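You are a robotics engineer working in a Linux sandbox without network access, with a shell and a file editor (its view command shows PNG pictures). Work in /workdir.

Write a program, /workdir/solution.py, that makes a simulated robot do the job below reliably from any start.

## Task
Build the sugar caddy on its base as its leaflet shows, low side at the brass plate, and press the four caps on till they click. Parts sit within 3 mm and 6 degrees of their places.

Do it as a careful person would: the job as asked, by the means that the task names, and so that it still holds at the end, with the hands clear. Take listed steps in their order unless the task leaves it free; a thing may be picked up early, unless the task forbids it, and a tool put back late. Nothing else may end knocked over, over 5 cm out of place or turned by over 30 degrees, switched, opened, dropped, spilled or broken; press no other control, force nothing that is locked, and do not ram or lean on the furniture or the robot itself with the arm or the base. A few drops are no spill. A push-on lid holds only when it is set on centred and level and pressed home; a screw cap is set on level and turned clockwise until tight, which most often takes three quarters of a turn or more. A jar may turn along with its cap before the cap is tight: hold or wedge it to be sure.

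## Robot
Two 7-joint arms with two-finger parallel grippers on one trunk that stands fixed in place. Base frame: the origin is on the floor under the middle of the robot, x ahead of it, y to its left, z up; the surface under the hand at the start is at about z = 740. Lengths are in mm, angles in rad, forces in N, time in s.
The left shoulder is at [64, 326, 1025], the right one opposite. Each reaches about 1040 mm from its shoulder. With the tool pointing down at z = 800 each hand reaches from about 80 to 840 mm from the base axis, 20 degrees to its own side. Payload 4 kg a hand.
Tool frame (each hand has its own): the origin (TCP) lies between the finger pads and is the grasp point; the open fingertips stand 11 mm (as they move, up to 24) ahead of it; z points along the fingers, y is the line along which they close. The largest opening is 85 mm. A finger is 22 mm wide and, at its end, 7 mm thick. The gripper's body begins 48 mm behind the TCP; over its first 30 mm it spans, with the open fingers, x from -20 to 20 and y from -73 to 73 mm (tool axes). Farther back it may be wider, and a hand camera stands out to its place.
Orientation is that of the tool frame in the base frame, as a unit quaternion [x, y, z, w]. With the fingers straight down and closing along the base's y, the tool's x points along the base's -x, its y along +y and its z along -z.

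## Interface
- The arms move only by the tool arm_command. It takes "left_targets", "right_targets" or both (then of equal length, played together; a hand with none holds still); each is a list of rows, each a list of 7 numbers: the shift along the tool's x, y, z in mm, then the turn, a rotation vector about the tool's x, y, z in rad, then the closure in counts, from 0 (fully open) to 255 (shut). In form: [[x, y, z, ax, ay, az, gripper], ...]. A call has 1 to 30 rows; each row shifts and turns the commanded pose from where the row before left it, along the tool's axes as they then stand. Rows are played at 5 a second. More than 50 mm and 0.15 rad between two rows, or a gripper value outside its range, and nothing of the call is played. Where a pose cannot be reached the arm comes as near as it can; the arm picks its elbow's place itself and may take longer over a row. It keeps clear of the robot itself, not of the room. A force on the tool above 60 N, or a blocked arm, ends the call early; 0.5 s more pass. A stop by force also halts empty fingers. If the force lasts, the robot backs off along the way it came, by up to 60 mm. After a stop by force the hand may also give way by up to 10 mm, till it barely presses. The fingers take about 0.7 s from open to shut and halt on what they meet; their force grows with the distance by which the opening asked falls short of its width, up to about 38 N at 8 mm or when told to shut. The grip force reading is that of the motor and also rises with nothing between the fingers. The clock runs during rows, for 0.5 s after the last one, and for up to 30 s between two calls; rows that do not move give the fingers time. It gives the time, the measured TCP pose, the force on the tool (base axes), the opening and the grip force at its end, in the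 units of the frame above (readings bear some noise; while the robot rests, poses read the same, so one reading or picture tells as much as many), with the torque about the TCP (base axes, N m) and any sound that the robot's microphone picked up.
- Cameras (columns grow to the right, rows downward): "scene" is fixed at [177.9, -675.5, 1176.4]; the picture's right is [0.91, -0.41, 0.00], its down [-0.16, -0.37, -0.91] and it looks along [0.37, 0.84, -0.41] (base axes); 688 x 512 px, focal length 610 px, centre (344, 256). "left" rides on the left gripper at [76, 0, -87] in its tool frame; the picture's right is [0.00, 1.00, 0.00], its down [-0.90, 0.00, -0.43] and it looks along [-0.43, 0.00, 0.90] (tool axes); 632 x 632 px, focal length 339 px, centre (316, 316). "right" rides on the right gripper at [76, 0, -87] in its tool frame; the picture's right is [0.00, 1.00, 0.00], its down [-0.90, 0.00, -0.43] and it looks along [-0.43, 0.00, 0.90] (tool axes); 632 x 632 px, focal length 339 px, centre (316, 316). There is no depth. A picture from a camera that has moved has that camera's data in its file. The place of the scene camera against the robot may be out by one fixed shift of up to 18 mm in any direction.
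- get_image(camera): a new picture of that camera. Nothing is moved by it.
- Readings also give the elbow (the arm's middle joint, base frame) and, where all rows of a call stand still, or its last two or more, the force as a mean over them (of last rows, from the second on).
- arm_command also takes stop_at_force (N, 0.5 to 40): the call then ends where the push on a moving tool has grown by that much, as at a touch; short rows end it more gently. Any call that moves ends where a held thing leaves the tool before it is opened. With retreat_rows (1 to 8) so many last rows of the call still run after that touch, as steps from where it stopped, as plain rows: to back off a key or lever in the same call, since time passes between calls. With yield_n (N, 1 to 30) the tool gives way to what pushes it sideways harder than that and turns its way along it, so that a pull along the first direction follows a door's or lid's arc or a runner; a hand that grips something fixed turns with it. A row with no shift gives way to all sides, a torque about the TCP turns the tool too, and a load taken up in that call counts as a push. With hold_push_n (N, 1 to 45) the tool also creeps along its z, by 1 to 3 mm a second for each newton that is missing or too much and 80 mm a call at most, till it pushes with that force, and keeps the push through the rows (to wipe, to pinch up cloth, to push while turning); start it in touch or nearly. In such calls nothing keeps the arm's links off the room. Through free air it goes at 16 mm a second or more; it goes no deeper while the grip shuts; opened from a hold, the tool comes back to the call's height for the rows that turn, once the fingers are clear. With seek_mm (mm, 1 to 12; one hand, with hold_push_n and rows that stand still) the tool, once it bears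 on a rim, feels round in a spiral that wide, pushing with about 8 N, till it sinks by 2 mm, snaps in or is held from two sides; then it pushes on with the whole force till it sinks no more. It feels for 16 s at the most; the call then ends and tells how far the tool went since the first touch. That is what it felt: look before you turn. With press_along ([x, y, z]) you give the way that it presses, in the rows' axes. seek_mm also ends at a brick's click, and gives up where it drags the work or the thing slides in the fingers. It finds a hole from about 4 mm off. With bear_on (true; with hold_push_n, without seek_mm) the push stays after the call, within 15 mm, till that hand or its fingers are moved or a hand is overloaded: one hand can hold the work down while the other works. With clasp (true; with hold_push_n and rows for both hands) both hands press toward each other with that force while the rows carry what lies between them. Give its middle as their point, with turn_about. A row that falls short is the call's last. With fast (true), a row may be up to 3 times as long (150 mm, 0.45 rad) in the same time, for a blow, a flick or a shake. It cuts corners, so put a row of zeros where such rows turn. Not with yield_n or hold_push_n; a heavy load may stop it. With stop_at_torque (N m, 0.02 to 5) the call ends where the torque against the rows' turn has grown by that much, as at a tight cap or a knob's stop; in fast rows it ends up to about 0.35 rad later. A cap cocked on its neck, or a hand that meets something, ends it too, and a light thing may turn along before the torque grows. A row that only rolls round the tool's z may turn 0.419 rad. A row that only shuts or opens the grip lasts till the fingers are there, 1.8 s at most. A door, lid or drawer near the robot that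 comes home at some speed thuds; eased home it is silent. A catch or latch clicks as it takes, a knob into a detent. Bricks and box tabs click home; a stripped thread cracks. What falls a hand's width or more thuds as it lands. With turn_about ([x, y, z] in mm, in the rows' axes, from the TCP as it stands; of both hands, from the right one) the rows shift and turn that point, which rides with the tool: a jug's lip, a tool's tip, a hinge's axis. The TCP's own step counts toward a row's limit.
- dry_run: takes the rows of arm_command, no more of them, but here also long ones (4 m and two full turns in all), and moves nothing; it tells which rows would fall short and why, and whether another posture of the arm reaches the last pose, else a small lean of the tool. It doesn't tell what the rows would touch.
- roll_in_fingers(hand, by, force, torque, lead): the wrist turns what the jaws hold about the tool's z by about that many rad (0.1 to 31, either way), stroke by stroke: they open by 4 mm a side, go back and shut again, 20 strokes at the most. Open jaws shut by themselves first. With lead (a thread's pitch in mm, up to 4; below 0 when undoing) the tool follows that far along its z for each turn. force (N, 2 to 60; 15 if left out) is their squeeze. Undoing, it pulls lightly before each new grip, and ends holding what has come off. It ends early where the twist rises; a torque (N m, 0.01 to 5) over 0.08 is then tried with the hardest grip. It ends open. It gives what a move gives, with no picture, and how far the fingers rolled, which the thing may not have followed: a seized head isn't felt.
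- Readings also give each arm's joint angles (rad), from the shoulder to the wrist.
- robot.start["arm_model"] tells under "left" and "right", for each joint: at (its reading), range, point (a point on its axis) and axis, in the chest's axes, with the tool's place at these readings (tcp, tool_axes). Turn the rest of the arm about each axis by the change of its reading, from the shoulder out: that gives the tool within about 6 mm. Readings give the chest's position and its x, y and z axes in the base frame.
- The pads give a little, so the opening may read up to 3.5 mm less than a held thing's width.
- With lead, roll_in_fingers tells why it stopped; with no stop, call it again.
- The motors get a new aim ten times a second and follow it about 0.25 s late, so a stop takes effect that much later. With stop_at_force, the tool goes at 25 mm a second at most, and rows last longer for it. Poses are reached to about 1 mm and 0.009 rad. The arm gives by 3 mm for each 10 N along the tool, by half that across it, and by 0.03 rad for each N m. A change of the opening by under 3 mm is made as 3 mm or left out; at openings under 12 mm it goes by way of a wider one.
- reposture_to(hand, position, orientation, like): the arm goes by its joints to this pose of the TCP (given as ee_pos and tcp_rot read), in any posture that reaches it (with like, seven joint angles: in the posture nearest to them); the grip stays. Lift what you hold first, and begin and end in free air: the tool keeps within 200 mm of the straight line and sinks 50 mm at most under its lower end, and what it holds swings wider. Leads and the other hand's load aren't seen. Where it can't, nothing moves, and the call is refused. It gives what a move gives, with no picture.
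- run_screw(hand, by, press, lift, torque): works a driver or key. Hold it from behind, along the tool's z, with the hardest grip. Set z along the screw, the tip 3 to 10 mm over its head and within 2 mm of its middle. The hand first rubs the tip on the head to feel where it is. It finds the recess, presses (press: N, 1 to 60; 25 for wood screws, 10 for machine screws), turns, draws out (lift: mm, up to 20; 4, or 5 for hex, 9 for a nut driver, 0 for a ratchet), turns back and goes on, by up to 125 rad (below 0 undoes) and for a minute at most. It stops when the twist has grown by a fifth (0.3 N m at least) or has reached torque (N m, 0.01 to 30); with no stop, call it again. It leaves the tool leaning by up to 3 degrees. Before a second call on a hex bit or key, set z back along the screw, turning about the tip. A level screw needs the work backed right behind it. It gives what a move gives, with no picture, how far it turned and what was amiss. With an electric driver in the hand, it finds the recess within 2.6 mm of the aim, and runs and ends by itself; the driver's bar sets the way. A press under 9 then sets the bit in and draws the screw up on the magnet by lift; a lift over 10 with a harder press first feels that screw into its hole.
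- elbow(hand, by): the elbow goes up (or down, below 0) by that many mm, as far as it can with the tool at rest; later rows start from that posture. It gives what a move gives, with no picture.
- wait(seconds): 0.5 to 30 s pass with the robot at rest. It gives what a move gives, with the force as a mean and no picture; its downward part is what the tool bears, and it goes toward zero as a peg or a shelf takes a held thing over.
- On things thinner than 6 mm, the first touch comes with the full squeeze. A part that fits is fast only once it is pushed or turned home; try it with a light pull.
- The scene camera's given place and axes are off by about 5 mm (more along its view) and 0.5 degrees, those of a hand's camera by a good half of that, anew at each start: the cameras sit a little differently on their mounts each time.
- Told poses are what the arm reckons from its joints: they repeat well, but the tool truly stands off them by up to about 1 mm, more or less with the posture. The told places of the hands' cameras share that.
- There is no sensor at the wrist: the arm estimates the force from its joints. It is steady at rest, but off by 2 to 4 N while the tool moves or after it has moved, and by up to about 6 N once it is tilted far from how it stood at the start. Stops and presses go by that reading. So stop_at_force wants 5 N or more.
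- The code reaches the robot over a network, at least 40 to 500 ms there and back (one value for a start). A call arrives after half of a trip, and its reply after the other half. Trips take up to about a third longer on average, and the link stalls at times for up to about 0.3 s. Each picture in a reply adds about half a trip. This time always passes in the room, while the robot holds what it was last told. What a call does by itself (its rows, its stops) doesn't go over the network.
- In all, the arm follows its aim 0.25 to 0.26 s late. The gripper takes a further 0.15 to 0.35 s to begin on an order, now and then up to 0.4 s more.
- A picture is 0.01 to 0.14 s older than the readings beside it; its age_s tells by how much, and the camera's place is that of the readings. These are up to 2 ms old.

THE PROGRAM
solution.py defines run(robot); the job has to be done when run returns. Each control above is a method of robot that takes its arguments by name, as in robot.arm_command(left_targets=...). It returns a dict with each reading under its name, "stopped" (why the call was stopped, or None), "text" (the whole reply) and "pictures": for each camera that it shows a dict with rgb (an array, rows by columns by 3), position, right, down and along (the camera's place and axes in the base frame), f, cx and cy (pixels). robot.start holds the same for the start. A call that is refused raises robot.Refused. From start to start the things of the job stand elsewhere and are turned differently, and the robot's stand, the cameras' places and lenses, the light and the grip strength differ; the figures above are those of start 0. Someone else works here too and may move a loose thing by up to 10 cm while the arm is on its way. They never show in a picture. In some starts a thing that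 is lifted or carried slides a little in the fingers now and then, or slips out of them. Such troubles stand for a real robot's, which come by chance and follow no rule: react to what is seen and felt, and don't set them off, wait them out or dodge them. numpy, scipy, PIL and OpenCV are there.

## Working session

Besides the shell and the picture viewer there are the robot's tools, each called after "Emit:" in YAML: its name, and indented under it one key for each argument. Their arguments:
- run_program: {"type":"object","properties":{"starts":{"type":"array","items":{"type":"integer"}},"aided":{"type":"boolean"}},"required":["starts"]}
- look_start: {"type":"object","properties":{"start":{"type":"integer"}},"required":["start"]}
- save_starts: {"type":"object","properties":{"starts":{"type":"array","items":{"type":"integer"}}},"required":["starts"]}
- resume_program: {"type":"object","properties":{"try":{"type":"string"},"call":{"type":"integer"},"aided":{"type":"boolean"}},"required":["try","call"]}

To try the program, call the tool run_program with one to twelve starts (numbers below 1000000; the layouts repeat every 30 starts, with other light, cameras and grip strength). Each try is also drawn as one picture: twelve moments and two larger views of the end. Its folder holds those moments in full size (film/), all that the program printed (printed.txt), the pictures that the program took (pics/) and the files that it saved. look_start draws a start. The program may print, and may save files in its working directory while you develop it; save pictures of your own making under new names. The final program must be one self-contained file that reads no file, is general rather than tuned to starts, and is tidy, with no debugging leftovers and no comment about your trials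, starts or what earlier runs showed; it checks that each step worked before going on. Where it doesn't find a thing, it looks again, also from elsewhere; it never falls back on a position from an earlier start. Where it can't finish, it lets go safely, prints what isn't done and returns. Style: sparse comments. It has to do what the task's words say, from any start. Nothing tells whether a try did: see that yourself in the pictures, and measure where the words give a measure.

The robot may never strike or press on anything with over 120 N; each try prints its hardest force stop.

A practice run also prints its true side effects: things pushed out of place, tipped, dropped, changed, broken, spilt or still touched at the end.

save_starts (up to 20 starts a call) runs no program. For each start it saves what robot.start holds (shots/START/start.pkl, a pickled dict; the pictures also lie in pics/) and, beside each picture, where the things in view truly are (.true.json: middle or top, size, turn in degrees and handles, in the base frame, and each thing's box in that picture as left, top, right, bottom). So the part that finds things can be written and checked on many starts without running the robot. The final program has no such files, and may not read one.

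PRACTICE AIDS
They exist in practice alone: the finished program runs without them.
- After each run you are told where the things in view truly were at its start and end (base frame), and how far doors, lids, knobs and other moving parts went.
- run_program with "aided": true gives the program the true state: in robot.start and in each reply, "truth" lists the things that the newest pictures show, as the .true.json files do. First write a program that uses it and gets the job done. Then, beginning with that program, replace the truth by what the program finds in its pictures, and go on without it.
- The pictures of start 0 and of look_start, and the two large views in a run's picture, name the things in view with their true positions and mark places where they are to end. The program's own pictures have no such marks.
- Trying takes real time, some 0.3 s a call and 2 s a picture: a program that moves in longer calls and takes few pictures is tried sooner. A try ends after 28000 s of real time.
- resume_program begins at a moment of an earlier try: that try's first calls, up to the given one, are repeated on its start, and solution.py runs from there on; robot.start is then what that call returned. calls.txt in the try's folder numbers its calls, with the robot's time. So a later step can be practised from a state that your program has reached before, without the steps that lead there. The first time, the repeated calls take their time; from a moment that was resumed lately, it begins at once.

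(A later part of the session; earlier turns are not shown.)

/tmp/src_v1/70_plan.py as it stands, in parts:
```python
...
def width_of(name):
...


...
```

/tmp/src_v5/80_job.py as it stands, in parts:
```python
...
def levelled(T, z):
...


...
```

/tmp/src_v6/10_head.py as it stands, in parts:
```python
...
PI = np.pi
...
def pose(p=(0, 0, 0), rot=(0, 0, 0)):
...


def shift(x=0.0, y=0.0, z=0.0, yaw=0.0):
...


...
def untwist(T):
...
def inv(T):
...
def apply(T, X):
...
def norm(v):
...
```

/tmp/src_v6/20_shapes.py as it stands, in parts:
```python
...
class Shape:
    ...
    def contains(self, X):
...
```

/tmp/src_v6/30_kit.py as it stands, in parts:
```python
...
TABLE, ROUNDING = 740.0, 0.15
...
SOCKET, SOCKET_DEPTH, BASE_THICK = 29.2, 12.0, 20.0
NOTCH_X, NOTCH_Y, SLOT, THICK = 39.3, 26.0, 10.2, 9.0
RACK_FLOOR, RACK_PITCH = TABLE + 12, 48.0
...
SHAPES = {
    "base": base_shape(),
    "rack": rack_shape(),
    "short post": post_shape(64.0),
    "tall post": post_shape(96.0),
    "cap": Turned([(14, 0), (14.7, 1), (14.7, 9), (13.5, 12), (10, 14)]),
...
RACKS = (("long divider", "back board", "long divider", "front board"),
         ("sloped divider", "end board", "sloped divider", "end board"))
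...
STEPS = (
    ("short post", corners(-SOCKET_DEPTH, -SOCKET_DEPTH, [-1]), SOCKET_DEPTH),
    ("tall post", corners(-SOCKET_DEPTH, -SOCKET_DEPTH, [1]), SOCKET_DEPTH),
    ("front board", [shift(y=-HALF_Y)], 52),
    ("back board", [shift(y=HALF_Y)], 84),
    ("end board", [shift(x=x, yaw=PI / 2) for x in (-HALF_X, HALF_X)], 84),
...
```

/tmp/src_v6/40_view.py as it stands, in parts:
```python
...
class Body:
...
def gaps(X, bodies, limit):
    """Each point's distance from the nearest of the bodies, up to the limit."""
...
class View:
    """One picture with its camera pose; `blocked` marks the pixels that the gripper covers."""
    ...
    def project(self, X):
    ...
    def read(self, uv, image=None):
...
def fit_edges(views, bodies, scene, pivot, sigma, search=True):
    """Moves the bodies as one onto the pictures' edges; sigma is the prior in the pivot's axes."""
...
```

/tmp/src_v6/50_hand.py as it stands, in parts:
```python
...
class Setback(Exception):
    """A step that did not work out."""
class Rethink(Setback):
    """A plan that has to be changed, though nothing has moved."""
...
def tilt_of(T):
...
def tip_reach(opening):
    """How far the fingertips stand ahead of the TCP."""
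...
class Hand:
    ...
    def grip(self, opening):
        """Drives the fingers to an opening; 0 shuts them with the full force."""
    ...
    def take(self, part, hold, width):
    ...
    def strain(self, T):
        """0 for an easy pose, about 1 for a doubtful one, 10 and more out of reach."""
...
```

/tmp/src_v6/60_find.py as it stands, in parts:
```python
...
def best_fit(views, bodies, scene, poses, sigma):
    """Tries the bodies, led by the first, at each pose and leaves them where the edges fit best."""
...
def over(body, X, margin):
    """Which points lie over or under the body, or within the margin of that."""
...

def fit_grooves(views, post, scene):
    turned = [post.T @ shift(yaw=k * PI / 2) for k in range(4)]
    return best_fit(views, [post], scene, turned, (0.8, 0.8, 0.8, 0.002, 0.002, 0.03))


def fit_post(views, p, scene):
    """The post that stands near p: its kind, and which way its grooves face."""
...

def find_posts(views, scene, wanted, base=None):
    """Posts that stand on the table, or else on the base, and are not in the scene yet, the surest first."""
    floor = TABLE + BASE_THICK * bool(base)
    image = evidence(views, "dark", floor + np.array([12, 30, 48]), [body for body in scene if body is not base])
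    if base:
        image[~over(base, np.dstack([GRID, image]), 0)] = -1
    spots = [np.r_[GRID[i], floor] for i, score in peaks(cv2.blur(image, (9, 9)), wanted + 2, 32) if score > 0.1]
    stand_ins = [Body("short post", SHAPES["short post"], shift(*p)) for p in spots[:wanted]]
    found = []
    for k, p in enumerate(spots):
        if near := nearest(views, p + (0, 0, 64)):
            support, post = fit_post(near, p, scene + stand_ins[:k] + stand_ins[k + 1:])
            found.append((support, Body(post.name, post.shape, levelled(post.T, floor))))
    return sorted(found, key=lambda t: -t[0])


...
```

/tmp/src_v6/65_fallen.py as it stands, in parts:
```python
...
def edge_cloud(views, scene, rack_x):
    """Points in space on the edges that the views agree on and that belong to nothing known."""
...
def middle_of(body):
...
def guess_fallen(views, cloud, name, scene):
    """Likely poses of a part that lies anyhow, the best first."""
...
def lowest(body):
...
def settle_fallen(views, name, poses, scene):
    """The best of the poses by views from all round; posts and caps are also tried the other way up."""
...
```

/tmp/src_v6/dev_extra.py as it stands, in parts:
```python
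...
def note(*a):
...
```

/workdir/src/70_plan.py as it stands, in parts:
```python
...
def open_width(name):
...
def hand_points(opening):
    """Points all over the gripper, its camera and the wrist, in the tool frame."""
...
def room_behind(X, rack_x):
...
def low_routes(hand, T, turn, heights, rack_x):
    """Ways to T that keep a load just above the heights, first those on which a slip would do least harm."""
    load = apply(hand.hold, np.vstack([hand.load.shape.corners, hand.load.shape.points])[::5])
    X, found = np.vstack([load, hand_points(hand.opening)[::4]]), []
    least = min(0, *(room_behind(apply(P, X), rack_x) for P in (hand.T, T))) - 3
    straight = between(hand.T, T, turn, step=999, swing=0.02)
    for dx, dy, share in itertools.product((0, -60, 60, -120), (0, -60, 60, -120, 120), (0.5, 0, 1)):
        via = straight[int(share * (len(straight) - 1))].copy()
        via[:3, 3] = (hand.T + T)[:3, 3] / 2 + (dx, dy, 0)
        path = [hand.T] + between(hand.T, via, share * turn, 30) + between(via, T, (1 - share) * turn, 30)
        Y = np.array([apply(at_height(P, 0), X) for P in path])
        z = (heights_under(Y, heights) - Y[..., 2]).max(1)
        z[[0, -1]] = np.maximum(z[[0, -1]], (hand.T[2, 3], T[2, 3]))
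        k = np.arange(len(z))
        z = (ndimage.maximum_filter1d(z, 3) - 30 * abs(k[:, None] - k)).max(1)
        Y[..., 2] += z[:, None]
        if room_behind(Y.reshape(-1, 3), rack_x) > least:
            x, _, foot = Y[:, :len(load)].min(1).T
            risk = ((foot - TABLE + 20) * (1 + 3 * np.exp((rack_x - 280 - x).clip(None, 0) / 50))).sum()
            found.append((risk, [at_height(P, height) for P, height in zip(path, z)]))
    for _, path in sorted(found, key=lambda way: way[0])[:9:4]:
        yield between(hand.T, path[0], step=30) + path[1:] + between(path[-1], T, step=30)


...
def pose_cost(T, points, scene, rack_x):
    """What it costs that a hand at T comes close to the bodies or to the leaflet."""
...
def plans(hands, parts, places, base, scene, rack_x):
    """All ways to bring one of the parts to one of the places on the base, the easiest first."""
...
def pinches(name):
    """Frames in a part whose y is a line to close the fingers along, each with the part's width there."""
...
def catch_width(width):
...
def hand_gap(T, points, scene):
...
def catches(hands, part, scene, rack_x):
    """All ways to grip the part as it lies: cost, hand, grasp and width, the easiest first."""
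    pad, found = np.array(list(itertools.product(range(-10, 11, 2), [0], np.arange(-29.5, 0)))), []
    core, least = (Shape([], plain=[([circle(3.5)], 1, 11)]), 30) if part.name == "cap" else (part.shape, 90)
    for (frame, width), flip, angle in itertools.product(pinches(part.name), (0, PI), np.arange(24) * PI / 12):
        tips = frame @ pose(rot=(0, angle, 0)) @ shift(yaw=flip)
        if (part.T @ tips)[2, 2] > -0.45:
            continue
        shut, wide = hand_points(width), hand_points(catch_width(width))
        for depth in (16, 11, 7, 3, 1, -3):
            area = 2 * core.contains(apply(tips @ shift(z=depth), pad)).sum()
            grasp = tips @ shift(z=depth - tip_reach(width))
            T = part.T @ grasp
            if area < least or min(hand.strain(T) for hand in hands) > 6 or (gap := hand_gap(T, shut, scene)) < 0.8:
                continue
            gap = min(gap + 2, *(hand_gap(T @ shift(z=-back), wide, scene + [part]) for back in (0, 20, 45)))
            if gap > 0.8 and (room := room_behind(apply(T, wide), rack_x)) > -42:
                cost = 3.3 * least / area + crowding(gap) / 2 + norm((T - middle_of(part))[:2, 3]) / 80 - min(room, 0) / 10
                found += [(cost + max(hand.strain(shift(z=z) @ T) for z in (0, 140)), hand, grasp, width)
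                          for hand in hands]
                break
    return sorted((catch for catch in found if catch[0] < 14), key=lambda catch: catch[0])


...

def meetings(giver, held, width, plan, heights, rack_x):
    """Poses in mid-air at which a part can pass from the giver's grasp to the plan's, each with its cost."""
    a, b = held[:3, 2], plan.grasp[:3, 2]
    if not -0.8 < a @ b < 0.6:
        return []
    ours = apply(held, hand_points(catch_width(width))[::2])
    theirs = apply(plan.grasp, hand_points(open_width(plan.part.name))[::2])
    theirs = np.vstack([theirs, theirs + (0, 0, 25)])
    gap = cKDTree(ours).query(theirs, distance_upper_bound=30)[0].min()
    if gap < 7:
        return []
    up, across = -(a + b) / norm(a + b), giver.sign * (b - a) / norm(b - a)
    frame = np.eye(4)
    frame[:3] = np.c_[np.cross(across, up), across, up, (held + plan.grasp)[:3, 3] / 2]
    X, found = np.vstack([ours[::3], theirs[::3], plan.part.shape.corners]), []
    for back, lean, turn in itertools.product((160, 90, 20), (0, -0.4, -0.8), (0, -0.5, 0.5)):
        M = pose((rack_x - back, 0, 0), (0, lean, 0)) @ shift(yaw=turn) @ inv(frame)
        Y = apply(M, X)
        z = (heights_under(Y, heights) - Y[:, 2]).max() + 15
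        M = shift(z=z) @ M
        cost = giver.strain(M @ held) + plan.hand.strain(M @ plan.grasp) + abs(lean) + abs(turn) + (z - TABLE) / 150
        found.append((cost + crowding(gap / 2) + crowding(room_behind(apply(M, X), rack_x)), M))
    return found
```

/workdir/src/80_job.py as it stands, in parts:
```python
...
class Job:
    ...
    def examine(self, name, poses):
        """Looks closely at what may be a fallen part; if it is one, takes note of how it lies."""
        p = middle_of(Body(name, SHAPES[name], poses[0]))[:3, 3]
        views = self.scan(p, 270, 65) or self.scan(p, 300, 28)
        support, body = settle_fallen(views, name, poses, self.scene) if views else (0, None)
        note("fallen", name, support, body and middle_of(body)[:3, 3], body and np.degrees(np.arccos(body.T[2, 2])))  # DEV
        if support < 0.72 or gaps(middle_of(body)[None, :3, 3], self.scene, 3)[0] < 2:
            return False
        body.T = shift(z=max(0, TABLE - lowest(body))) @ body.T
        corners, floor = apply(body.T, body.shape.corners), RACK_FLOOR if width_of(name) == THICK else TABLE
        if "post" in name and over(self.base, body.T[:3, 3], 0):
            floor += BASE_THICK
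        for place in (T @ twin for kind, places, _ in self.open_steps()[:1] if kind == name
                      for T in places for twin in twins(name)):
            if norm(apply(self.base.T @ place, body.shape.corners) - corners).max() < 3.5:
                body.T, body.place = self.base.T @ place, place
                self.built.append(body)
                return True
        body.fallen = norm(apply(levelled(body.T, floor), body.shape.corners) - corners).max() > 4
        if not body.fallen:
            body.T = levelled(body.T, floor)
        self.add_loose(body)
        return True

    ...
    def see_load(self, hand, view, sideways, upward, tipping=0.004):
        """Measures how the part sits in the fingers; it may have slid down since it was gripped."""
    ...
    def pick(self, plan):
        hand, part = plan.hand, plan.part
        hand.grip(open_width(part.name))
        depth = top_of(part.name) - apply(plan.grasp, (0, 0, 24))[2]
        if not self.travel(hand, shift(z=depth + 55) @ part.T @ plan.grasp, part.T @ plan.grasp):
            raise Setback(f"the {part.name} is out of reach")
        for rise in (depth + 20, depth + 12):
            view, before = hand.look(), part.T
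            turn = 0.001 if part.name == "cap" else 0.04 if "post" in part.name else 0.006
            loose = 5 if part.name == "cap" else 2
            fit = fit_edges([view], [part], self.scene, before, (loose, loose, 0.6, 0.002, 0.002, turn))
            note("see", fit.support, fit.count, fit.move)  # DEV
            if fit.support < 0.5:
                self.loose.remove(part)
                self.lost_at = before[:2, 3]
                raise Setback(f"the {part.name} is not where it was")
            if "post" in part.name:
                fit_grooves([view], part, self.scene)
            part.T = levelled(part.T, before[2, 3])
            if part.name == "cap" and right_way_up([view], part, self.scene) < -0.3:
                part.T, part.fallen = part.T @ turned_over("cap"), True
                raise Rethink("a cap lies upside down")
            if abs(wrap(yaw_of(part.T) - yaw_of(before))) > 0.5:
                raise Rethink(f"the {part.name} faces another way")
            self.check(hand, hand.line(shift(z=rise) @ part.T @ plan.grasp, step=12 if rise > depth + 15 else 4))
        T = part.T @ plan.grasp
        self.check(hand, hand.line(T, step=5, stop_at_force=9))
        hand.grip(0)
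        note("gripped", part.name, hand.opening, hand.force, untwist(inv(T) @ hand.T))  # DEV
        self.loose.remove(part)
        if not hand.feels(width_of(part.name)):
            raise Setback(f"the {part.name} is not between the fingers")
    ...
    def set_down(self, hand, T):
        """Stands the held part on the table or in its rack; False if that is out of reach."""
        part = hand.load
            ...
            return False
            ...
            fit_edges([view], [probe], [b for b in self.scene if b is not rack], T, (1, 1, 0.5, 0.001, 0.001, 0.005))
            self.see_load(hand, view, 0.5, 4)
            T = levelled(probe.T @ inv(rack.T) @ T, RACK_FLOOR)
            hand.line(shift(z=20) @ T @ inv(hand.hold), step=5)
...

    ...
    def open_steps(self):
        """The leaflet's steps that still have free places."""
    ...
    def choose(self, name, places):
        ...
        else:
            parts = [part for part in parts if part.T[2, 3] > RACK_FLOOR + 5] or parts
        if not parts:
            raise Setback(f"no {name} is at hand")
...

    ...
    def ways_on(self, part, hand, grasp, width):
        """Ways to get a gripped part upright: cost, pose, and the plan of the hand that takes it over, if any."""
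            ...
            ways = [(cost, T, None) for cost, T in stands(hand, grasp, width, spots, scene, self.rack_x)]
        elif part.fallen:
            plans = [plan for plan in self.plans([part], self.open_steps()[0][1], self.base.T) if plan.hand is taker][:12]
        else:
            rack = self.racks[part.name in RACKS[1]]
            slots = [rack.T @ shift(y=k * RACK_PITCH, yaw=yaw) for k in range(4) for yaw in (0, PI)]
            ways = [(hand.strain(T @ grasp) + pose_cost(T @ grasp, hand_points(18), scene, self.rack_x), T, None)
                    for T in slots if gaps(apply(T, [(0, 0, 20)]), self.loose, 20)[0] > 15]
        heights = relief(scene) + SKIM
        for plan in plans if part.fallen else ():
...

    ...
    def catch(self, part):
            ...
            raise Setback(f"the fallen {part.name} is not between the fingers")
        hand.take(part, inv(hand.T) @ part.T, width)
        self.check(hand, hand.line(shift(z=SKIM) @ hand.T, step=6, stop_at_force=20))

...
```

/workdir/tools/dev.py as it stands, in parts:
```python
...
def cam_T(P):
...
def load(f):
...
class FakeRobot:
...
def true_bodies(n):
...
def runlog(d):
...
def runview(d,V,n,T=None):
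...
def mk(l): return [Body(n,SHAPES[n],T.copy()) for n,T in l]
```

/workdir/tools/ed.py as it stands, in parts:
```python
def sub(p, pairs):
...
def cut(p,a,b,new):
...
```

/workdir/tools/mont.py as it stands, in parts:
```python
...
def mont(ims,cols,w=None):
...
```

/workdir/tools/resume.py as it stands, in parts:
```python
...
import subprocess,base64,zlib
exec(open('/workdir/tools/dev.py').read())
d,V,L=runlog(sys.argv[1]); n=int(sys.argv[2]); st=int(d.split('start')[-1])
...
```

View /workdir/view/a.png

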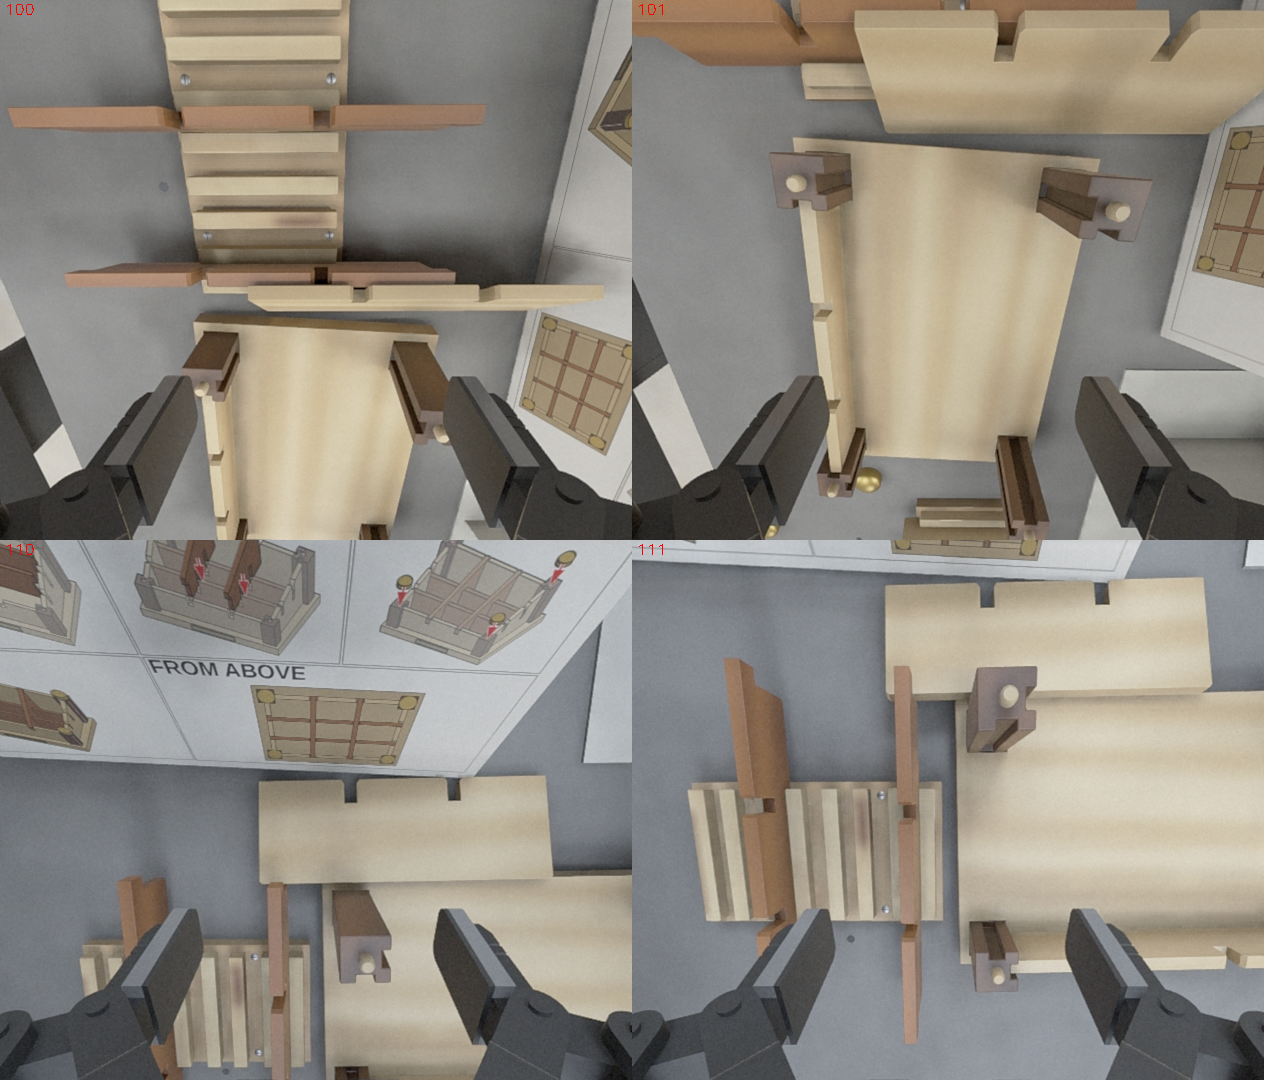

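```bash
cd /workdir; cat tools/dev.py | head -40; cat /tmp/t20.py | head -40; grep " dry " runs/044_start12/log.txt | head -3 | cut -c1-220; grep -n "fallen\|ends" runs/044_start14/log.txt | head -3
```

```text
import glob,sys,pickle,json,time
sys.path.insert(0,'/workdir/tools')
from mont import mont
for _f in sorted(glob.glob('/workdir/src/[0-8]*.py')): exec(compile(open(_f).read(),_f,'exec'))
np.set_printoptions(precision=3,suppress=True,linewidth=170)
def cam_T(P):
    T=np.eye(4); T[:3,:3]=Rotation.from_matrix(np.array([P['right'],P['down'],P['along']]).T).as_matrix(); T[:3,3]=P['position']; return T
def tool_T(d,h):
    T=np.eye(4); T[:3,:3]=Rotation.from_quat(d[h+'_tcp_rot']).as_matrix(); T[:3,3]=d[h+'_ee_pos']; return T
def load(f):
    P,d=pickle.load(open(f,'rb')); b=np.zeros((632,632),bool); b[365:]=True
    v=View(P,cam_T(P),b); v.d=d; return v
def draw(v,bodies,scene=(),sc=2,crop=None,gam=0.7,pad=25):
    im=cv2.resize(np.ascontiguousarray((255*(v.rgb[:,:,::-1]/255.)**gam).astype(np.uint8)),None,fx=sc,fy=sc,interpolation=cv2.INTER_CUBIC)
    X,uv,n=v.edges(bodies,scene)
    for p in (uv+0.5)*sc-0.5: cv2.circle(im,(int(round(p[0])),int(round(p[1]))),0 if sc<2.5 else 1,(0,255,0),-1)
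    if crop is True and len(uv):
        a=np.maximum(uv.min(0)-pad,0)*sc; b=(uv.max(0)+pad)*sc; im=im[int(a[1]):int(b[1]),int(a[0]):int(b[0])]
    elif crop: im=im[int(crop[1]*sc):int(crop[3]*sc),int(crop[0]*sc):int(crop[2]*sc)]
    return np.ascontiguousarray(im)
def resid(v,bodies,scene=()):
    X,uv,n=v.edges(bodies,scene); slope,light=v.profiles(uv,n,3)
    a,b,c=slope[:,:-2],slope[:,1:-1],slope[:,2:]
    at=np.arange(-5,6)*.5+0.25*(c-a)/np.maximum(2*b-a-c,1e-6)
    w=edge_weight(b,light[:,1:-1])*((b>a)&(b>=c)); k=(w*b/(1+(at/2)**2)).argmax(1); i=np.arange(len(X))
    return X,uv,n,at[i,k],w[i,k]*uncrowded(uv,n)
class FakeRobot:
    class Refused(Exception): pass
    def __init__(s,n): s.start=pickle.load(open(f'/workdir/shots/{n%30}/start.pkl','rb'))
def truth(n):
    T={}
    for c in ('scene','left','right'):
        for t in json.load(open(f'/workdir/shots/{n%30}/pics/000_{c}.true.json'))['things']: T[(t['name'],tuple(t['centre']))]=t
    return list(T.values())
NAMES={'caddy base':'base','low front board':'front board','tall back board':'back board','sloped end board':'end board','brass post cap':'cap'}
def true_bodies(n):
    out=[]
    for t in truth(n):
        k=NAMES.get(t['name'],t['name'])
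        if k in SHAPES: out.append(Body(k,SHAPES[k],shift(*t['centre'][:2],t['foot_top_z'][k=='base'],np.radians(t['yaw']))))
exec(open('tools/dev.py').read())
for n in range(0,30):
    r=FakeRobot(n); H=[Hand(r,s) for s in('left','right')]; B=true_bodies(n); base=[b for b in B if b.name=='base'][0]
    rx=max(b.T[0,3] for b in B if 'board' in b.name); out=[]; built=[base]
    for name,places,_ in STEPS[:-1]:
        pts=hand_points(open_width(name))
        for p in places:
            if 'post' not in name:
                c=[min(c+pose_cost(base.T@p@t@g,pts,built,rx)+max(h.strain(shift(z=z)@base.T@p@t@g) for z in(0,70,140)) for g,c in grasps(name) for t in twins(name)) for h in H]
                out.append('%s %.0f/%.0f'%(name[0]+name.split()[-1][0],*c))
            built.append(Body(name,SHAPES[name],base.T@p))
    print(n,base.T[:2,3],' '.join(out))
p37 c141 dry right hand would fall short: row 7 (row 7: joint 4 at its end (1 is at the shoulder); short by 15.0 mm and 0.0 rad; no clear posture reaches the last pose from 
p37 c142 dry right hand would fall short: row 11 (row 11: joint 4 at its end (1 is at the shoulder); short by 21.0 mm and 0.0 rad; no clear posture reaches the last pose fro
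p37 c143 dry right hand would fall short: row 15 (row 15: joint 4 at its end (1 is at the shoulder); short by 22.0 mm and 0.0 rad; no clear posture reaches the last pose fro
196:p81 c292 fallen front board 0.85 [324.15 -3.31 744.87] 90.41
271:p113 c417 fallen back board 0.90 [603.48 74.38 755.08] 105.34
272:p113 c417 SETBACK the fallen back board cannot be gripped
```

```bash
cd /workdir; sed -n 40,80p tools/dev.py; cat > tools/state.py <<'EOF'
exec(open('/workdir/tools/dev.py').read())
def job_at(run_, n, name):
    """The job after the close scan that ends with picture n, with the fallen part."""
    d,V,L=runlog(run_); st=int(d.split('start')[-1]); job=Job(FakeRobot(st))
    l=[l for l in L if l['n']<=n and l['bodies'][0][0]=='base' and len(l['scene'])>1][-1]
    B=mk(l['bodies']); job.base,job.built=B[0],B[1:]
    for b in job.built:
        ps=[s for s in STEPS if s[0]==b.name][0][1]; b.place=min(ps,key=lambda p:norm((job.base.T@p)[:3,3]-b.T[:3,3]))
    rest=[b for b in mk(l['scene']) if b.T[2,3]<765]
    job.racks=[b for b in rest if b.name=='rack']; job.loose=[b for b in rest if b.name!='rack']
    job.rack_x=max(r.T[0,3] for r in job.racks)
    import os
    f=f'/tmp/pose_{run_}_{n}.pkl'
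    if os.path.exists(f): T=pickle.load(open(f,'rb'))
    else:
        far=[runview(d,V,k) for k in range(n-7,n-3)]; near=[runview(d,V,k) for k in range(n-3,n+1)]
        cloud=edge_cloud(far,job.scene,job.rack_x)
        T=settle_fallen(near,name,guess_fallen(far,cloud,name,job.scene),job.scene)[1].T; pickle.dump(T,open(f,'wb'))
    part=Body(name,SHAPES[name],T); part.T=shift(z=max(0,TABLE-lowest(part)))@T; part.fallen=True
    return job,part
EOF
cat > /tmp/t22.py <<'EOF'
exec(open('/workdir/tools/state.py').read())
for a in (('044_start12',103,'back board'),('044_start14',113,'back board'),('044_start2',73,'front board')):
    job,part=job_at(*a); print(a,middle_of(part)[:3,3],job.rack_x)
    C=catches(job.hands,part,job.scene,job.rack_x); print(len(C))
    for c,h,g,w in C[:8]:
        W=job.ways_on(part,h,g,w); print('  %.1f'%c,h.side,w,g[:3,3],g[:3,2],len(W),[round(x[0],1) for x in W[:2]])
    print('  plans',[(round(p.cost,1),p.hand.side,round(tilt_of(p.grasp),2)) for p in job.plans([part],job.open_steps()[0][1],job.base.T)[:14]])
EOF
python3 /tmp/t22.py | sed 's/np.float64//g'
```

```text
        if k in SHAPES: out.append(Body(k,SHAPES[k],shift(*t['centre'][:2],t['foot_top_z'][k=='base'],np.radians(t['yaw']))))
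    return out
def survey(run,n):
    r=FakeRobot(n); H={s:Hand(r,s) for s in('left','right')}; V=[]
    for tag,side,P,T,op in pickle.load(open(f'/workdir/runs/{run}_start{n}/survey.pkl','rb')):
        H[side].opening=op; v=H[side].view(P); v.tag,v.side,v.read_T=tag,side,T; V.append(v)
    return V
def note(*a): print(*a)
def runlog(d):
    d=glob.glob('/workdir/runs/'+d+'*')[0]; V,L=pickle.load(open(d+'/fits.pkl','rb')); return d,V,L
def runview(d,V,n,T=None):
    v=V[n]; h=Hand(FakeRobot(1),v['side']); h.opening=v['opening']
    P=dict(rgb=cv2.imread(d+'/v%03d.png'%n)[:,:,::-1].copy(),f=v['f'],cx=v['centre'][0]+.5,cy=v['centre'][1]+.5,position=v['told'][:3,3],right=v['told'][:3,0],down=v['told'][:3,1],along=v['told'][:3,2])
    if T is not None: h.lens=inv(v['told'])@T
    return h.view(P)
def mk(l): return [Body(n,SHAPES[n],T.copy()) for n,T in l]
('044_start12', 103, 'back board') [610.744 302.593 781.825] 560.535882384045
16
  1.3 left 9.0 [-55.622   0.     75.631] [-0.259  0.    -0.966] 0 []
  1.5 left 9.0 [-53.717   0.     74.842] [-0.5    0.    -0.866] 0 []
  1.5 left 9.0 [-55.622   0.     75.631] [-0.259  0.    -0.966] 0 []
  1.8 left 9.0 [-57.667   0.     75.9  ] [ 0.  0. -1.] 0 []
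  2.8 left 9.0 [-82.55    0.     74.842] [-0.5    0.    -0.866] 0 []
  2.9 left 9.0 [-84.455   0.     75.631] [-0.259  0.    -0.966] 0 []
  3.2 left 9.0 [-86.5   0.   75.9] [ 0.  0. -1.] 0 []
  3.3 left 9.0 [-28.833   0.     94.9  ] [ 0.  0. -1.] 0 []
  plans [(np.int64(0), 'left', (0.4)), (np.int64(0), 'left', (0.4)), ((0.2), 'left', (0.4)), ((0.2), 'left', (0.4)), ((0.3), 'right', (0.4)), ((0.3), 'right', (0.4)), ((0.7), 'left', (0.22)), ((0.7), 'left', (0.22)), ((0.7), 'left', (0.22)), ((0.7), 'left', (0.22)), (np.int64(2), 'left', (-0.0)), (np.int64(2), 'left', (-0.0)), (np.int64(2), 'left', (-0.0)), (np.int64(2), 'left', (-0.0))]
('044_start14', 113, 'back board') [603.04   73.261 755.061] 509.91082072085914
0
  plans [(np.int64(0), 'right', (0.4)), (np.int64(0), 'left', (0.4)), (np.int64(0), 'left', (0.4)), (np.int64(0), 'right', (0.4)), ((0.7), 'right', (0.22)), ((0.7), 'left', (0.22)), ((0.7), 'left', (0.22)), ((0.7), 'right', (0.22)), ((0.8), 'right', (0.22)), ((0.8), 'right', (0.22)), ((0.9), 'left', (0.22)), ((0.9), 'left', (0.22)), ((1.0), 'right', (0.4)), ((1.0), 'right', (0.4))]
('044_start2', 73, 'front board') [405.795 130.011 781.553] 459.261784108282
300
  0.6 left 9.0 [-0.   0.  43.9] [ 0.  0. -1.] 0 []
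  0.6 left 9.0 [-0.   0.  43.9] [ 0.  0. -1.] 0 []
  0.6 right 9.0 [-0.   0.  43.9] [ 0.  0. -1.] 0 []
  0.6 left 9.0 [-2.045  0.    43.631] [ 0.259  0.    -0.966] 0 []
  0.6 right 9.0 [-2.045  0.    43.631] [ 0.259  0.    -0.966] 0 []
  0.6 right 9.0 [-2.045  0.    43.631] [ 0.259  0.    -0.966] 0 []
  0.6 left 9.0 [ 2.045  0.    43.631] [-0.259  0.    -0.966] 0 []
  0.6 left 9.0 [ 2.045  0.    43.631] [-0.259  0.    -0.966] 0 []
  plans [(np.int64(0), 'right', (0.4)), (np.int64(0), 'right', (0.4)), ((0.0), 'left', (0.4)), ((0.0), 'left', (0.4)), ((0.2), 'left', (0.4)), ((0.2), 'left', (0.4)), ((0.3), 'right', (0.4)), ((0.3), 'right', (0.4)), ((0.7), 'right', (0.22)), ((0.7), 'left', (0.22)), ((0.7), 'left', (0.22)), ((0.7), 'right', (0.22)), ((0.7), 'left', (0.22)), ((0.7), 'left', (0.22))]
```

```bash
cd /workdir; cat > /tmp/e4.py <<'EOF'
exec(open('/workdir/tools/ed.py').read())
J='80_job.py'; P='70_plan.py'; F='60_find.py'
cut(F,'def fit_grooves(','def find_posts(','''def fit_post(views, post, scene):
    """Shifts and turns a standing post onto the edges, grooves and all, and tells how well it fits."""
    start, tried = post.T, []
    for turn in (0, PI / 4, PI / 8, -PI / 8):
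        best_fit(views, [post], scene, [start @ shift(yaw=turn)], (2.5, 2.5, 0.8, 0.002, 0.002, 0.12))
        quarters = [post.T @ shift(yaw=k * PI / 2) for k in range(4)]
        tried.append((best_fit(views, [post], scene, quarters, (0.8, 0.8, 0.8, 0.002, 0.002, 0.03)), post.T))
        if tried[-1][0] > 0.88:
            break
    support, T = max(tried, key=lambda t: t[0])
    post.T = levelled(T, start[2, 3])
    return support


''')
sub(F,[('''            support, post = fit_post(near, p, scene + stand_ins[:k] + stand_ins[k + 1:])
            found.append((support, Body(post.name, post.shape, levelled(post.T, floor))))
''','''            kinds = [Body(name, SHAPES[name], shift(*p)) for name in ("short post", "tall post")]
            others = scene + stand_ins[:k] + stand_ins[k + 1:]
            found.append(max(((fit_post(near, post, others), post) for post in kinds), key=lambda t: t[0]))
''')])
sub(J,[('''            turn = 0.001 if part.name == "cap" else 0.04 if "post" in part.name else 0.006
            loose = 5 if part.name == "cap" else 2
            fit = fit_edges([view], [part], self.scene, before, (loose, loose, 0.6, 0.002, 0.002, turn))
            note("see", fit.support, fit.count, fit.move)  # DEV
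            if fit.support < 0.5:
''','''            if "post" in part.name:
                support = fit_post([view], part, self.scene)
            else:
                loose, turn = (5, 0.001) if part.name == "cap" else (2, 0.008)
                support = best_fit([view], [part], self.scene, [before], (loose, loose, 0.6, 0.002, 0.002, turn))
            note("see", support, untwist(inv(before) @ part.T))  # DEV
            if support < 0.62:
'''),
('''            if "post" in part.name:
                fit_grooves([view], part, self.scene)
''',''),
('''        hand, part = plan.hand, plan.part
        hand.grip(open_width(part.name))
''','''        hand, part = plan.hand, plan.part
        others = [body for body in self.scene if body is not part]
        if hand_gap(part.T @ plan.grasp, hand_points(open_width(part.name)), others) < 0.3:
            part.fallen = True
            raise Rethink(f"there is no room round the {part.name}")
        hand.grip(open_width(part.name))
'''),
('''        corners, floor = apply(body.T, body.shape.corners), RACK_FLOOR if width_of(name) == THICK else TABLE
        if "post" in name and over(self.base, body.T[:3, 3], 0):
            floor += BASE_THICK
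''','''        corners = apply(body.T, body.shape.corners)
        floor = min((TABLE, RACK_FLOOR, TABLE + BASE_THICK), key=lambda z: abs(z - body.T[2, 3]))
'''),
('''            parts = [part for part in parts if part.T[2, 3] > RACK_FLOOR + 5] or parts
''','''            usual = RACK_FLOOR if width_of(name) == THICK else TABLE
            parts = [part for part in parts if abs(part.T[2, 3] - usual) > 5] or parts
'''),
('''        elif part.fallen:
            plans = [plan for plan in self.plans([part], self.open_steps()[0][1], self.base.T) if plan.hand is taker][:12]
        else:
            rack = self.racks[part.name in RACKS[1]]
            slots = [rack.T @ shift(y=k * RACK_PITCH, yaw=yaw) for k in range(4) for yaw in (0, PI)]
            ways = [(hand.strain(T @ grasp) + pose_cost(T @ grasp, hand_points(18), scene, self.rack_x), T, None)
                    for T in slots if gaps(apply(T, [(0, 0, 20)]), self.loose, 20)[0] > 15]
''','''        else:
            plans = self.plans([part], self.open_steps()[0][1], self.base.T) if part.fallen else []
            plans = [plan for plan in plans if plan.hand is taker][:12]
            ways = [(cost, T, None) for cost, T in free_slots(hand, grasp, width, self.racks, scene, self.rack_x)]
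'''),
('''            self.see_load(hand, view, 0.5, 4)
            T = levelled(probe.T''','''            self.see_load(hand, view, 2, 4, 0.03)
            T = levelled(probe.T'''),
('''        hand.take(part, inv(hand.T) @ part.T, width)
''','''        x, _, z = (inv(hand.T) @ T)[:3, 3]
        hand.take(part, shift(x, 0, z) @ inv(grasp), width)
'''),
('''        if fit.support < 0.5:
            raise Setback(f"the fallen''','''        if fit.support < 0.5:
            raise Setback(f"the fallen'''),
])
sub(P,[('for depth in (16, 11, 7, 3, 1, -3):','for depth in (16, 11, 7, 3, 1, 0, -1, -3):'),
('else (part.shape, 90)','else (part.shape, 60)'),
('cost = 3.3 * least / area +','cost = 4.5 * least / area +'),
('def meetings(','''def free_slots(hand, grasp, width, racks, scene, rack_x):
    """Poses in the racks' empty slots for a board in this grasp, each with its cost."""
    if width > THICK or grasp[2, 2] > -0.7:
        return []
    boards = [body for body in scene if body.name != "rack"]
    slots = [rack.T @ shift(y=k * RACK_PITCH, yaw=yaw) for rack in racks for k in range(4) for yaw in (0, PI)]
    return [(2 + max(hand.strain(shift(z=z) @ T @ grasp) for z in (0, 120)) + abs(hand.shoulder[1] - T[1, 3]) / 300
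             + pose_cost(T @ grasp, hand_points(18), scene, rack_x), T)
            for T in slots if gaps(apply(T, [(x, 0, 20) for x in range(-120, 121, 20)]), boards, 8).min() > 7]


def meetings('''),
('(0, -60, 60, -120, 120), (0.5, 0, 1))','(0, -60, 60, -130, 130, -260, 260), (0.5, 0, 1))'),
('''            x, _, foot = Y[:, :len(load)].min(1).T
            risk = ((foot - TABLE + 20) * (1 + 3 * np.exp((rack_x - 280 - x).clip(None, 0) / 50))).sum()
''','''            (front, _, foot), back = Y[:, :len(load)].min(1).T, Y[:, :len(load), 0].max(1)
            beyond = np.maximum(rack_x - 280 - front, back - rack_x - 130).clip(None, 0)
            risk = ((foot - TABLE + 20) ** 2 * (1 + 4 * np.exp(beyond / 50))).sum()
'''),
])
EOF
python3 /tmp/e4.py && tools/build.sh && python3 /tmp/t22.py | sed 's/np.float64//g' | grep -v plans; cat /tmp/t12.py
```

```text
2243 solution.py
('044_start12', 103, 'back board') [610.744 302.593 781.825] 560.535882384045
16
  1.3 left 9.0 [-55.622   0.     75.631] [-0.259  0.    -0.966] 2 [(2.4), (3.2)]
  1.4 left 9.0 [-53.717   0.     74.842] [-0.5    0.    -0.866] 2 [(2.4), (3.3)]
  1.4 left 9.0 [-55.622   0.     75.631] [-0.259  0.    -0.966] 2 [(2.4), (2.8)]
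  1.8 left 9.0 [-57.667   0.     75.9  ] [ 0.  0. -1.] 2 [(2.4), (3.1)]
  2.7 left 9.0 [-28.833   0.     91.9  ] [ 0.  0. -1.] 2 [(2.4), (3.0)]
  2.7 left 9.0 [-82.55    0.     74.842] [-0.5    0.    -0.866] 2 [(2.4), (3.3)]
  2.8 left 9.0 [-84.455   0.     75.631] [-0.259  0.    -0.966] 2 [(2.4), (2.9)]
  3.1 left 9.0 [-28.833   0.     91.9  ] [ 0.  0. -1.] 2 [(2.4), (3.1)]
('044_start14', 113, 'back board') [603.04   73.261 755.061] 509.91082072085914
0
('044_start2', 73, 'front board') [405.795 130.011 781.553] 459.261784108282
300
  0.5 left 9.0 [-0.   0.  43.9] [ 0.  0. -1.] 0 []
  0.5 left 9.0 [-0.   0.  43.9] [ 0.  0. -1.] 0 []
  0.5 right 9.0 [-0.   0.  43.9] [ 0.  0. -1.] 0 []
  0.6 left 9.0 [-2.045  0.    43.631] [ 0.259  0.    -0.966] 0 []
  0.6 right 9.0 [-2.045  0.    43.631] [ 0.259  0.    -0.966] 0 []
  0.6 right 9.0 [-2.045  0.    43.631] [ 0.259  0.    -0.966] 0 []
  0.6 left 9.0 [ 2.045  0.    43.631] [-0.259  0.    -0.966] 0 []
  0.6 left 9.0 [ 2.045  0.    43.631] [-0.259  0.    -0.966] 0 []
exec(open('tools/dev.py').read())
for n in range(30):
    r=FakeRobot(n); H=[Hand(r,s) for s in('left','right')]; B=true_bodies(n); base=[b for b in B if b.name=='base'][0]
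    rx=max(b.T[0,3] for b in B if 'board' in b.name); out=[]; t0=time.time(); tt=0
    for name,places,entry in STEPS:
        places=list(places); parts=[b for b in B if b.name==name]
        while parts and places:
            P=plans(H,parts,places,base.T,B,rx)
            hard=max(places,key=lambda q:min(p.cost for p in P if norm(p.place[:3,3]-q[:3,3])<1))
            p=[p for p in P if norm(p.place[:3,3]-hard[:3,3])<1][0]
            h=p.hand; h.T=shift(z=30)@p.part.T@p.grasp; h.opening=width_of(name); h.take(p.part,inv(p.grasp),h.opening)
            T=shift(z=entry+25)@base.T@p.place@p.grasp; _,_,roll,bear=h.posture(h.T); turn=h.turns_to(T,h.T,roll,bear)[0]
            t1=time.time(); path=next(low_routes(h,T,turn,relief([b for b in B if b is not p.part])+24,rx),None); tt=max(tt,time.time()-t1)
            if path is None: s='NONE'
            else:
                z=np.array([(P@h.hold)[2,3]-TABLE for P in path]); s='%d/%d/%d'%(len(z),z.mean(),z.max())
            h.load=None
            parts.remove(p.part); places=[q for q in places if q is not hard]; p.part.T=base.T@p.place
            out.append((s if width_of(name)>THICK or path is None else '')+('(%s %.0f)'%(name[0]+name.split()[-1][0],p.cost) if p.cost>2.5 else ''))
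    print(n,base.T[:2,3].round(),rx,' '.join(o for o in out if o),'%.1fs'%tt)
```

```bash
cd /workdir; cat > /tmp/t23.py <<'EOF'
exec(open('/workdir/tools/state.py').read())
job,part=job_at('044_start14',113,'back board'); scene,rack_x,hands=job.scene,job.rack_x,job.hands
print(part.T, lowest(part))
pad=np.array(list(itertools.product(range(-10, 11, 2), [0], np.arange(-29.5, 0))))
for (frame,width),flip,angle in itertools.product(pinches(part.name),(0,PI),np.arange(24)*PI/12):
    tips=frame@pose(rot=(0,angle,0))@shift(yaw=flip)
    if (part.T@tips)[2,2]>-0.9 or width<20 or flip: continue
    shut,wide=hand_points(width),hand_points(catch_width(width))
    for depth in (3,0,-1):
        area=2*part.shape.contains(apply(tips@shift(z=depth),pad)).sum(); T=part.T@tips@shift(z=depth-tip_reach(width))
        X=apply(T,wide)
        print(frame[0,3],round(np.degrees(angle)),depth,area,'strain %.1f'%min(h.strain(T) for h in hands),'shut %.1f'%hand_gap(T,shut,scene),'wide %.1f'%hand_gap(T,wide,scene+[part]),'table %.1f'%(X[:,2].min()-TABLE),'room %.0f'%room_behind(X,rack_x))
EOF
python3 /tmp/t23.py | head -44
```

```text
[[ -0.02    0.272   0.962 565.514]
 [  1.      0.007   0.019  72.512]
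 [ -0.001   0.962  -0.272 765.656]
 [  0.      0.      0.      1.   ]] 740.0
-85.0 0 3 154 strain 1.2 shut 0.1 wide 0.9 table 0.9 room -45
-85.0 0 0 88 strain 1.2 shut 3.0 wide 3.0 table 3.8 room -44
-85.0 0 -1 66 strain 1.2 shut 3.9 wide 3.0 table 4.8 room -44
-85.0 15 3 168 strain 0.1 shut -2.5 wide -1.8 table -1.8 room -46
-85.0 15 0 104 strain 0.1 shut 0.3 wide 1.0 table 1.0 room -46
-85.0 15 -1 82 strain 0.2 shut 1.2 wide 2.0 table 2.0 room -45
-85.0 345 3 168 strain 0.1 shut -2.6 wide -1.8 table -1.8 room -45
-85.0 345 0 104 strain 0.1 shut 0.2 wide 1.0 table 1.0 room -45
-85.0 345 -1 82 strain 0.2 shut 1.2 wide 1.9 table 1.9 room -44
-62.0 0 3 154 strain 0.9 shut 0.1 wide 0.9 table 0.9 room -44
-62.0 0 0 88 strain 1.0 shut 2.9 wide 3.0 table 3.8 room -44
-62.0 0 -1 66 strain 1.0 shut 3.9 wide 3.0 table 4.7 room -43
-62.0 15 3 168 strain 0.3 shut -2.6 wide -1.8 table -1.8 room -46
-62.0 15 0 104 strain 0.3 shut 0.2 wide 1.0 table 1.0 room -45
-62.0 15 -1 82 strain 0.3 shut 1.2 wide 1.9 table 1.9 room -45
-62.0 345 3 168 strain 0.0 shut -2.6 wide -1.8 table -1.8 room -45
-62.0 345 0 104 strain 0.0 shut 0.2 wide 1.0 table 1.0 room -44
-62.0 345 -1 82 strain 0.0 shut 1.1 wide 1.9 table 1.9 room -44
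62.0 0 3 154 strain 0.0 shut -0.1 wide 0.0 table 0.7 room -42
62.0 0 0 88 strain 0.0 shut 0.0 wide 0.0 table 3.6 room -41
62.0 0 -1 66 strain 0.0 shut 0.0 wide 0.0 table 4.6 room -41
62.0 15 3 168 strain 0.3 shut -2.7 wide -1.9 table -1.9 room -44
62.0 15 0 104 strain 0.3 shut 0.0 wide 0.0 table 0.8 room -43
62.0 15 -1 82 strain 0.3 shut 0.0 wide 0.0 table 1.8 room -43
62.0 345 3 168 strain 0.0 shut -2.7 wide -2.0 table -2.0 room -43
62.0 345 0 104 strain 0.0 shut 0.0 wide 0.0 table 0.8 room -42
62.0 345 -1 82 strain 0.0 shut 0.0 wide 0.0 table 1.7 room -42
85.0 0 3 154 strain 0.0 shut -0.1 wide 0.0 table 0.7 room -42
85.0 0 0 88 strain 0.0 shut 0.0 wide 0.0 table 3.6 room -41
85.0 0 -1 66 strain 0.0 shut 0.0 wide 0.0 table 4.6 room -40
85.0 15 3 168 strain 0.1 shut -2.7 wide -2.0 table -2.0 room -43
85.0 15 0 104 strain 0.1 shut 0.0 wide 0.0 table 0.8 room -42
85.0 15 -1 82 strain 0.1 shut 0.0 wide 0.0 table 1.7 room -42
85.0 345 3 168 strain 0.0 shut -2.8 wide -2.0 table -2.0 room -42
85.0 345 0 104 strain 0.0 shut 0.0 wide 0.0 table 0.8 room -41
85.0 345 -1 82 strain 0.0 shut 0.0 wide 0.0 table 1.7 room -41
```

```bash
cd /workdir; cat > /tmp/t24.py <<'EOF'
exec(open('/workdir/tools/dev.py').read())
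ims=[]
for r in ('038_start13','038_start6','044_start11','044_start14'):
    n=int(r.split('start')[1]); B=true_bodies(n); rx=max(b.T[0,3] for b in B if 'board' in b.name); fy=[b for b in B if b.name=='front board'][0].T[1,3]-362
    P=FakeRobot(n).start['pictures']['scene']; v=View(P,cam_T(P)); im=np.ascontiguousarray(P['rgb'][:,:,::-1]).copy()
    for y in (-400,-200,0,200,400):
        h=np.arange(0,290,10.); X=np.c_[rx+np.minimum(115+.55*h,195),np.full(len(h),fy+y),TABLE+h]
        cv2.polylines(im,[v.project(X).astype(np.int32)],False,(0,0,255) if y else (0,255,0),1)
    ims.append(im[40:470,150:])
cv2.imwrite('view/a.png',mont(ims,2))
EOF
python3 /tmp/t24.py
```

```text
(no output)
```

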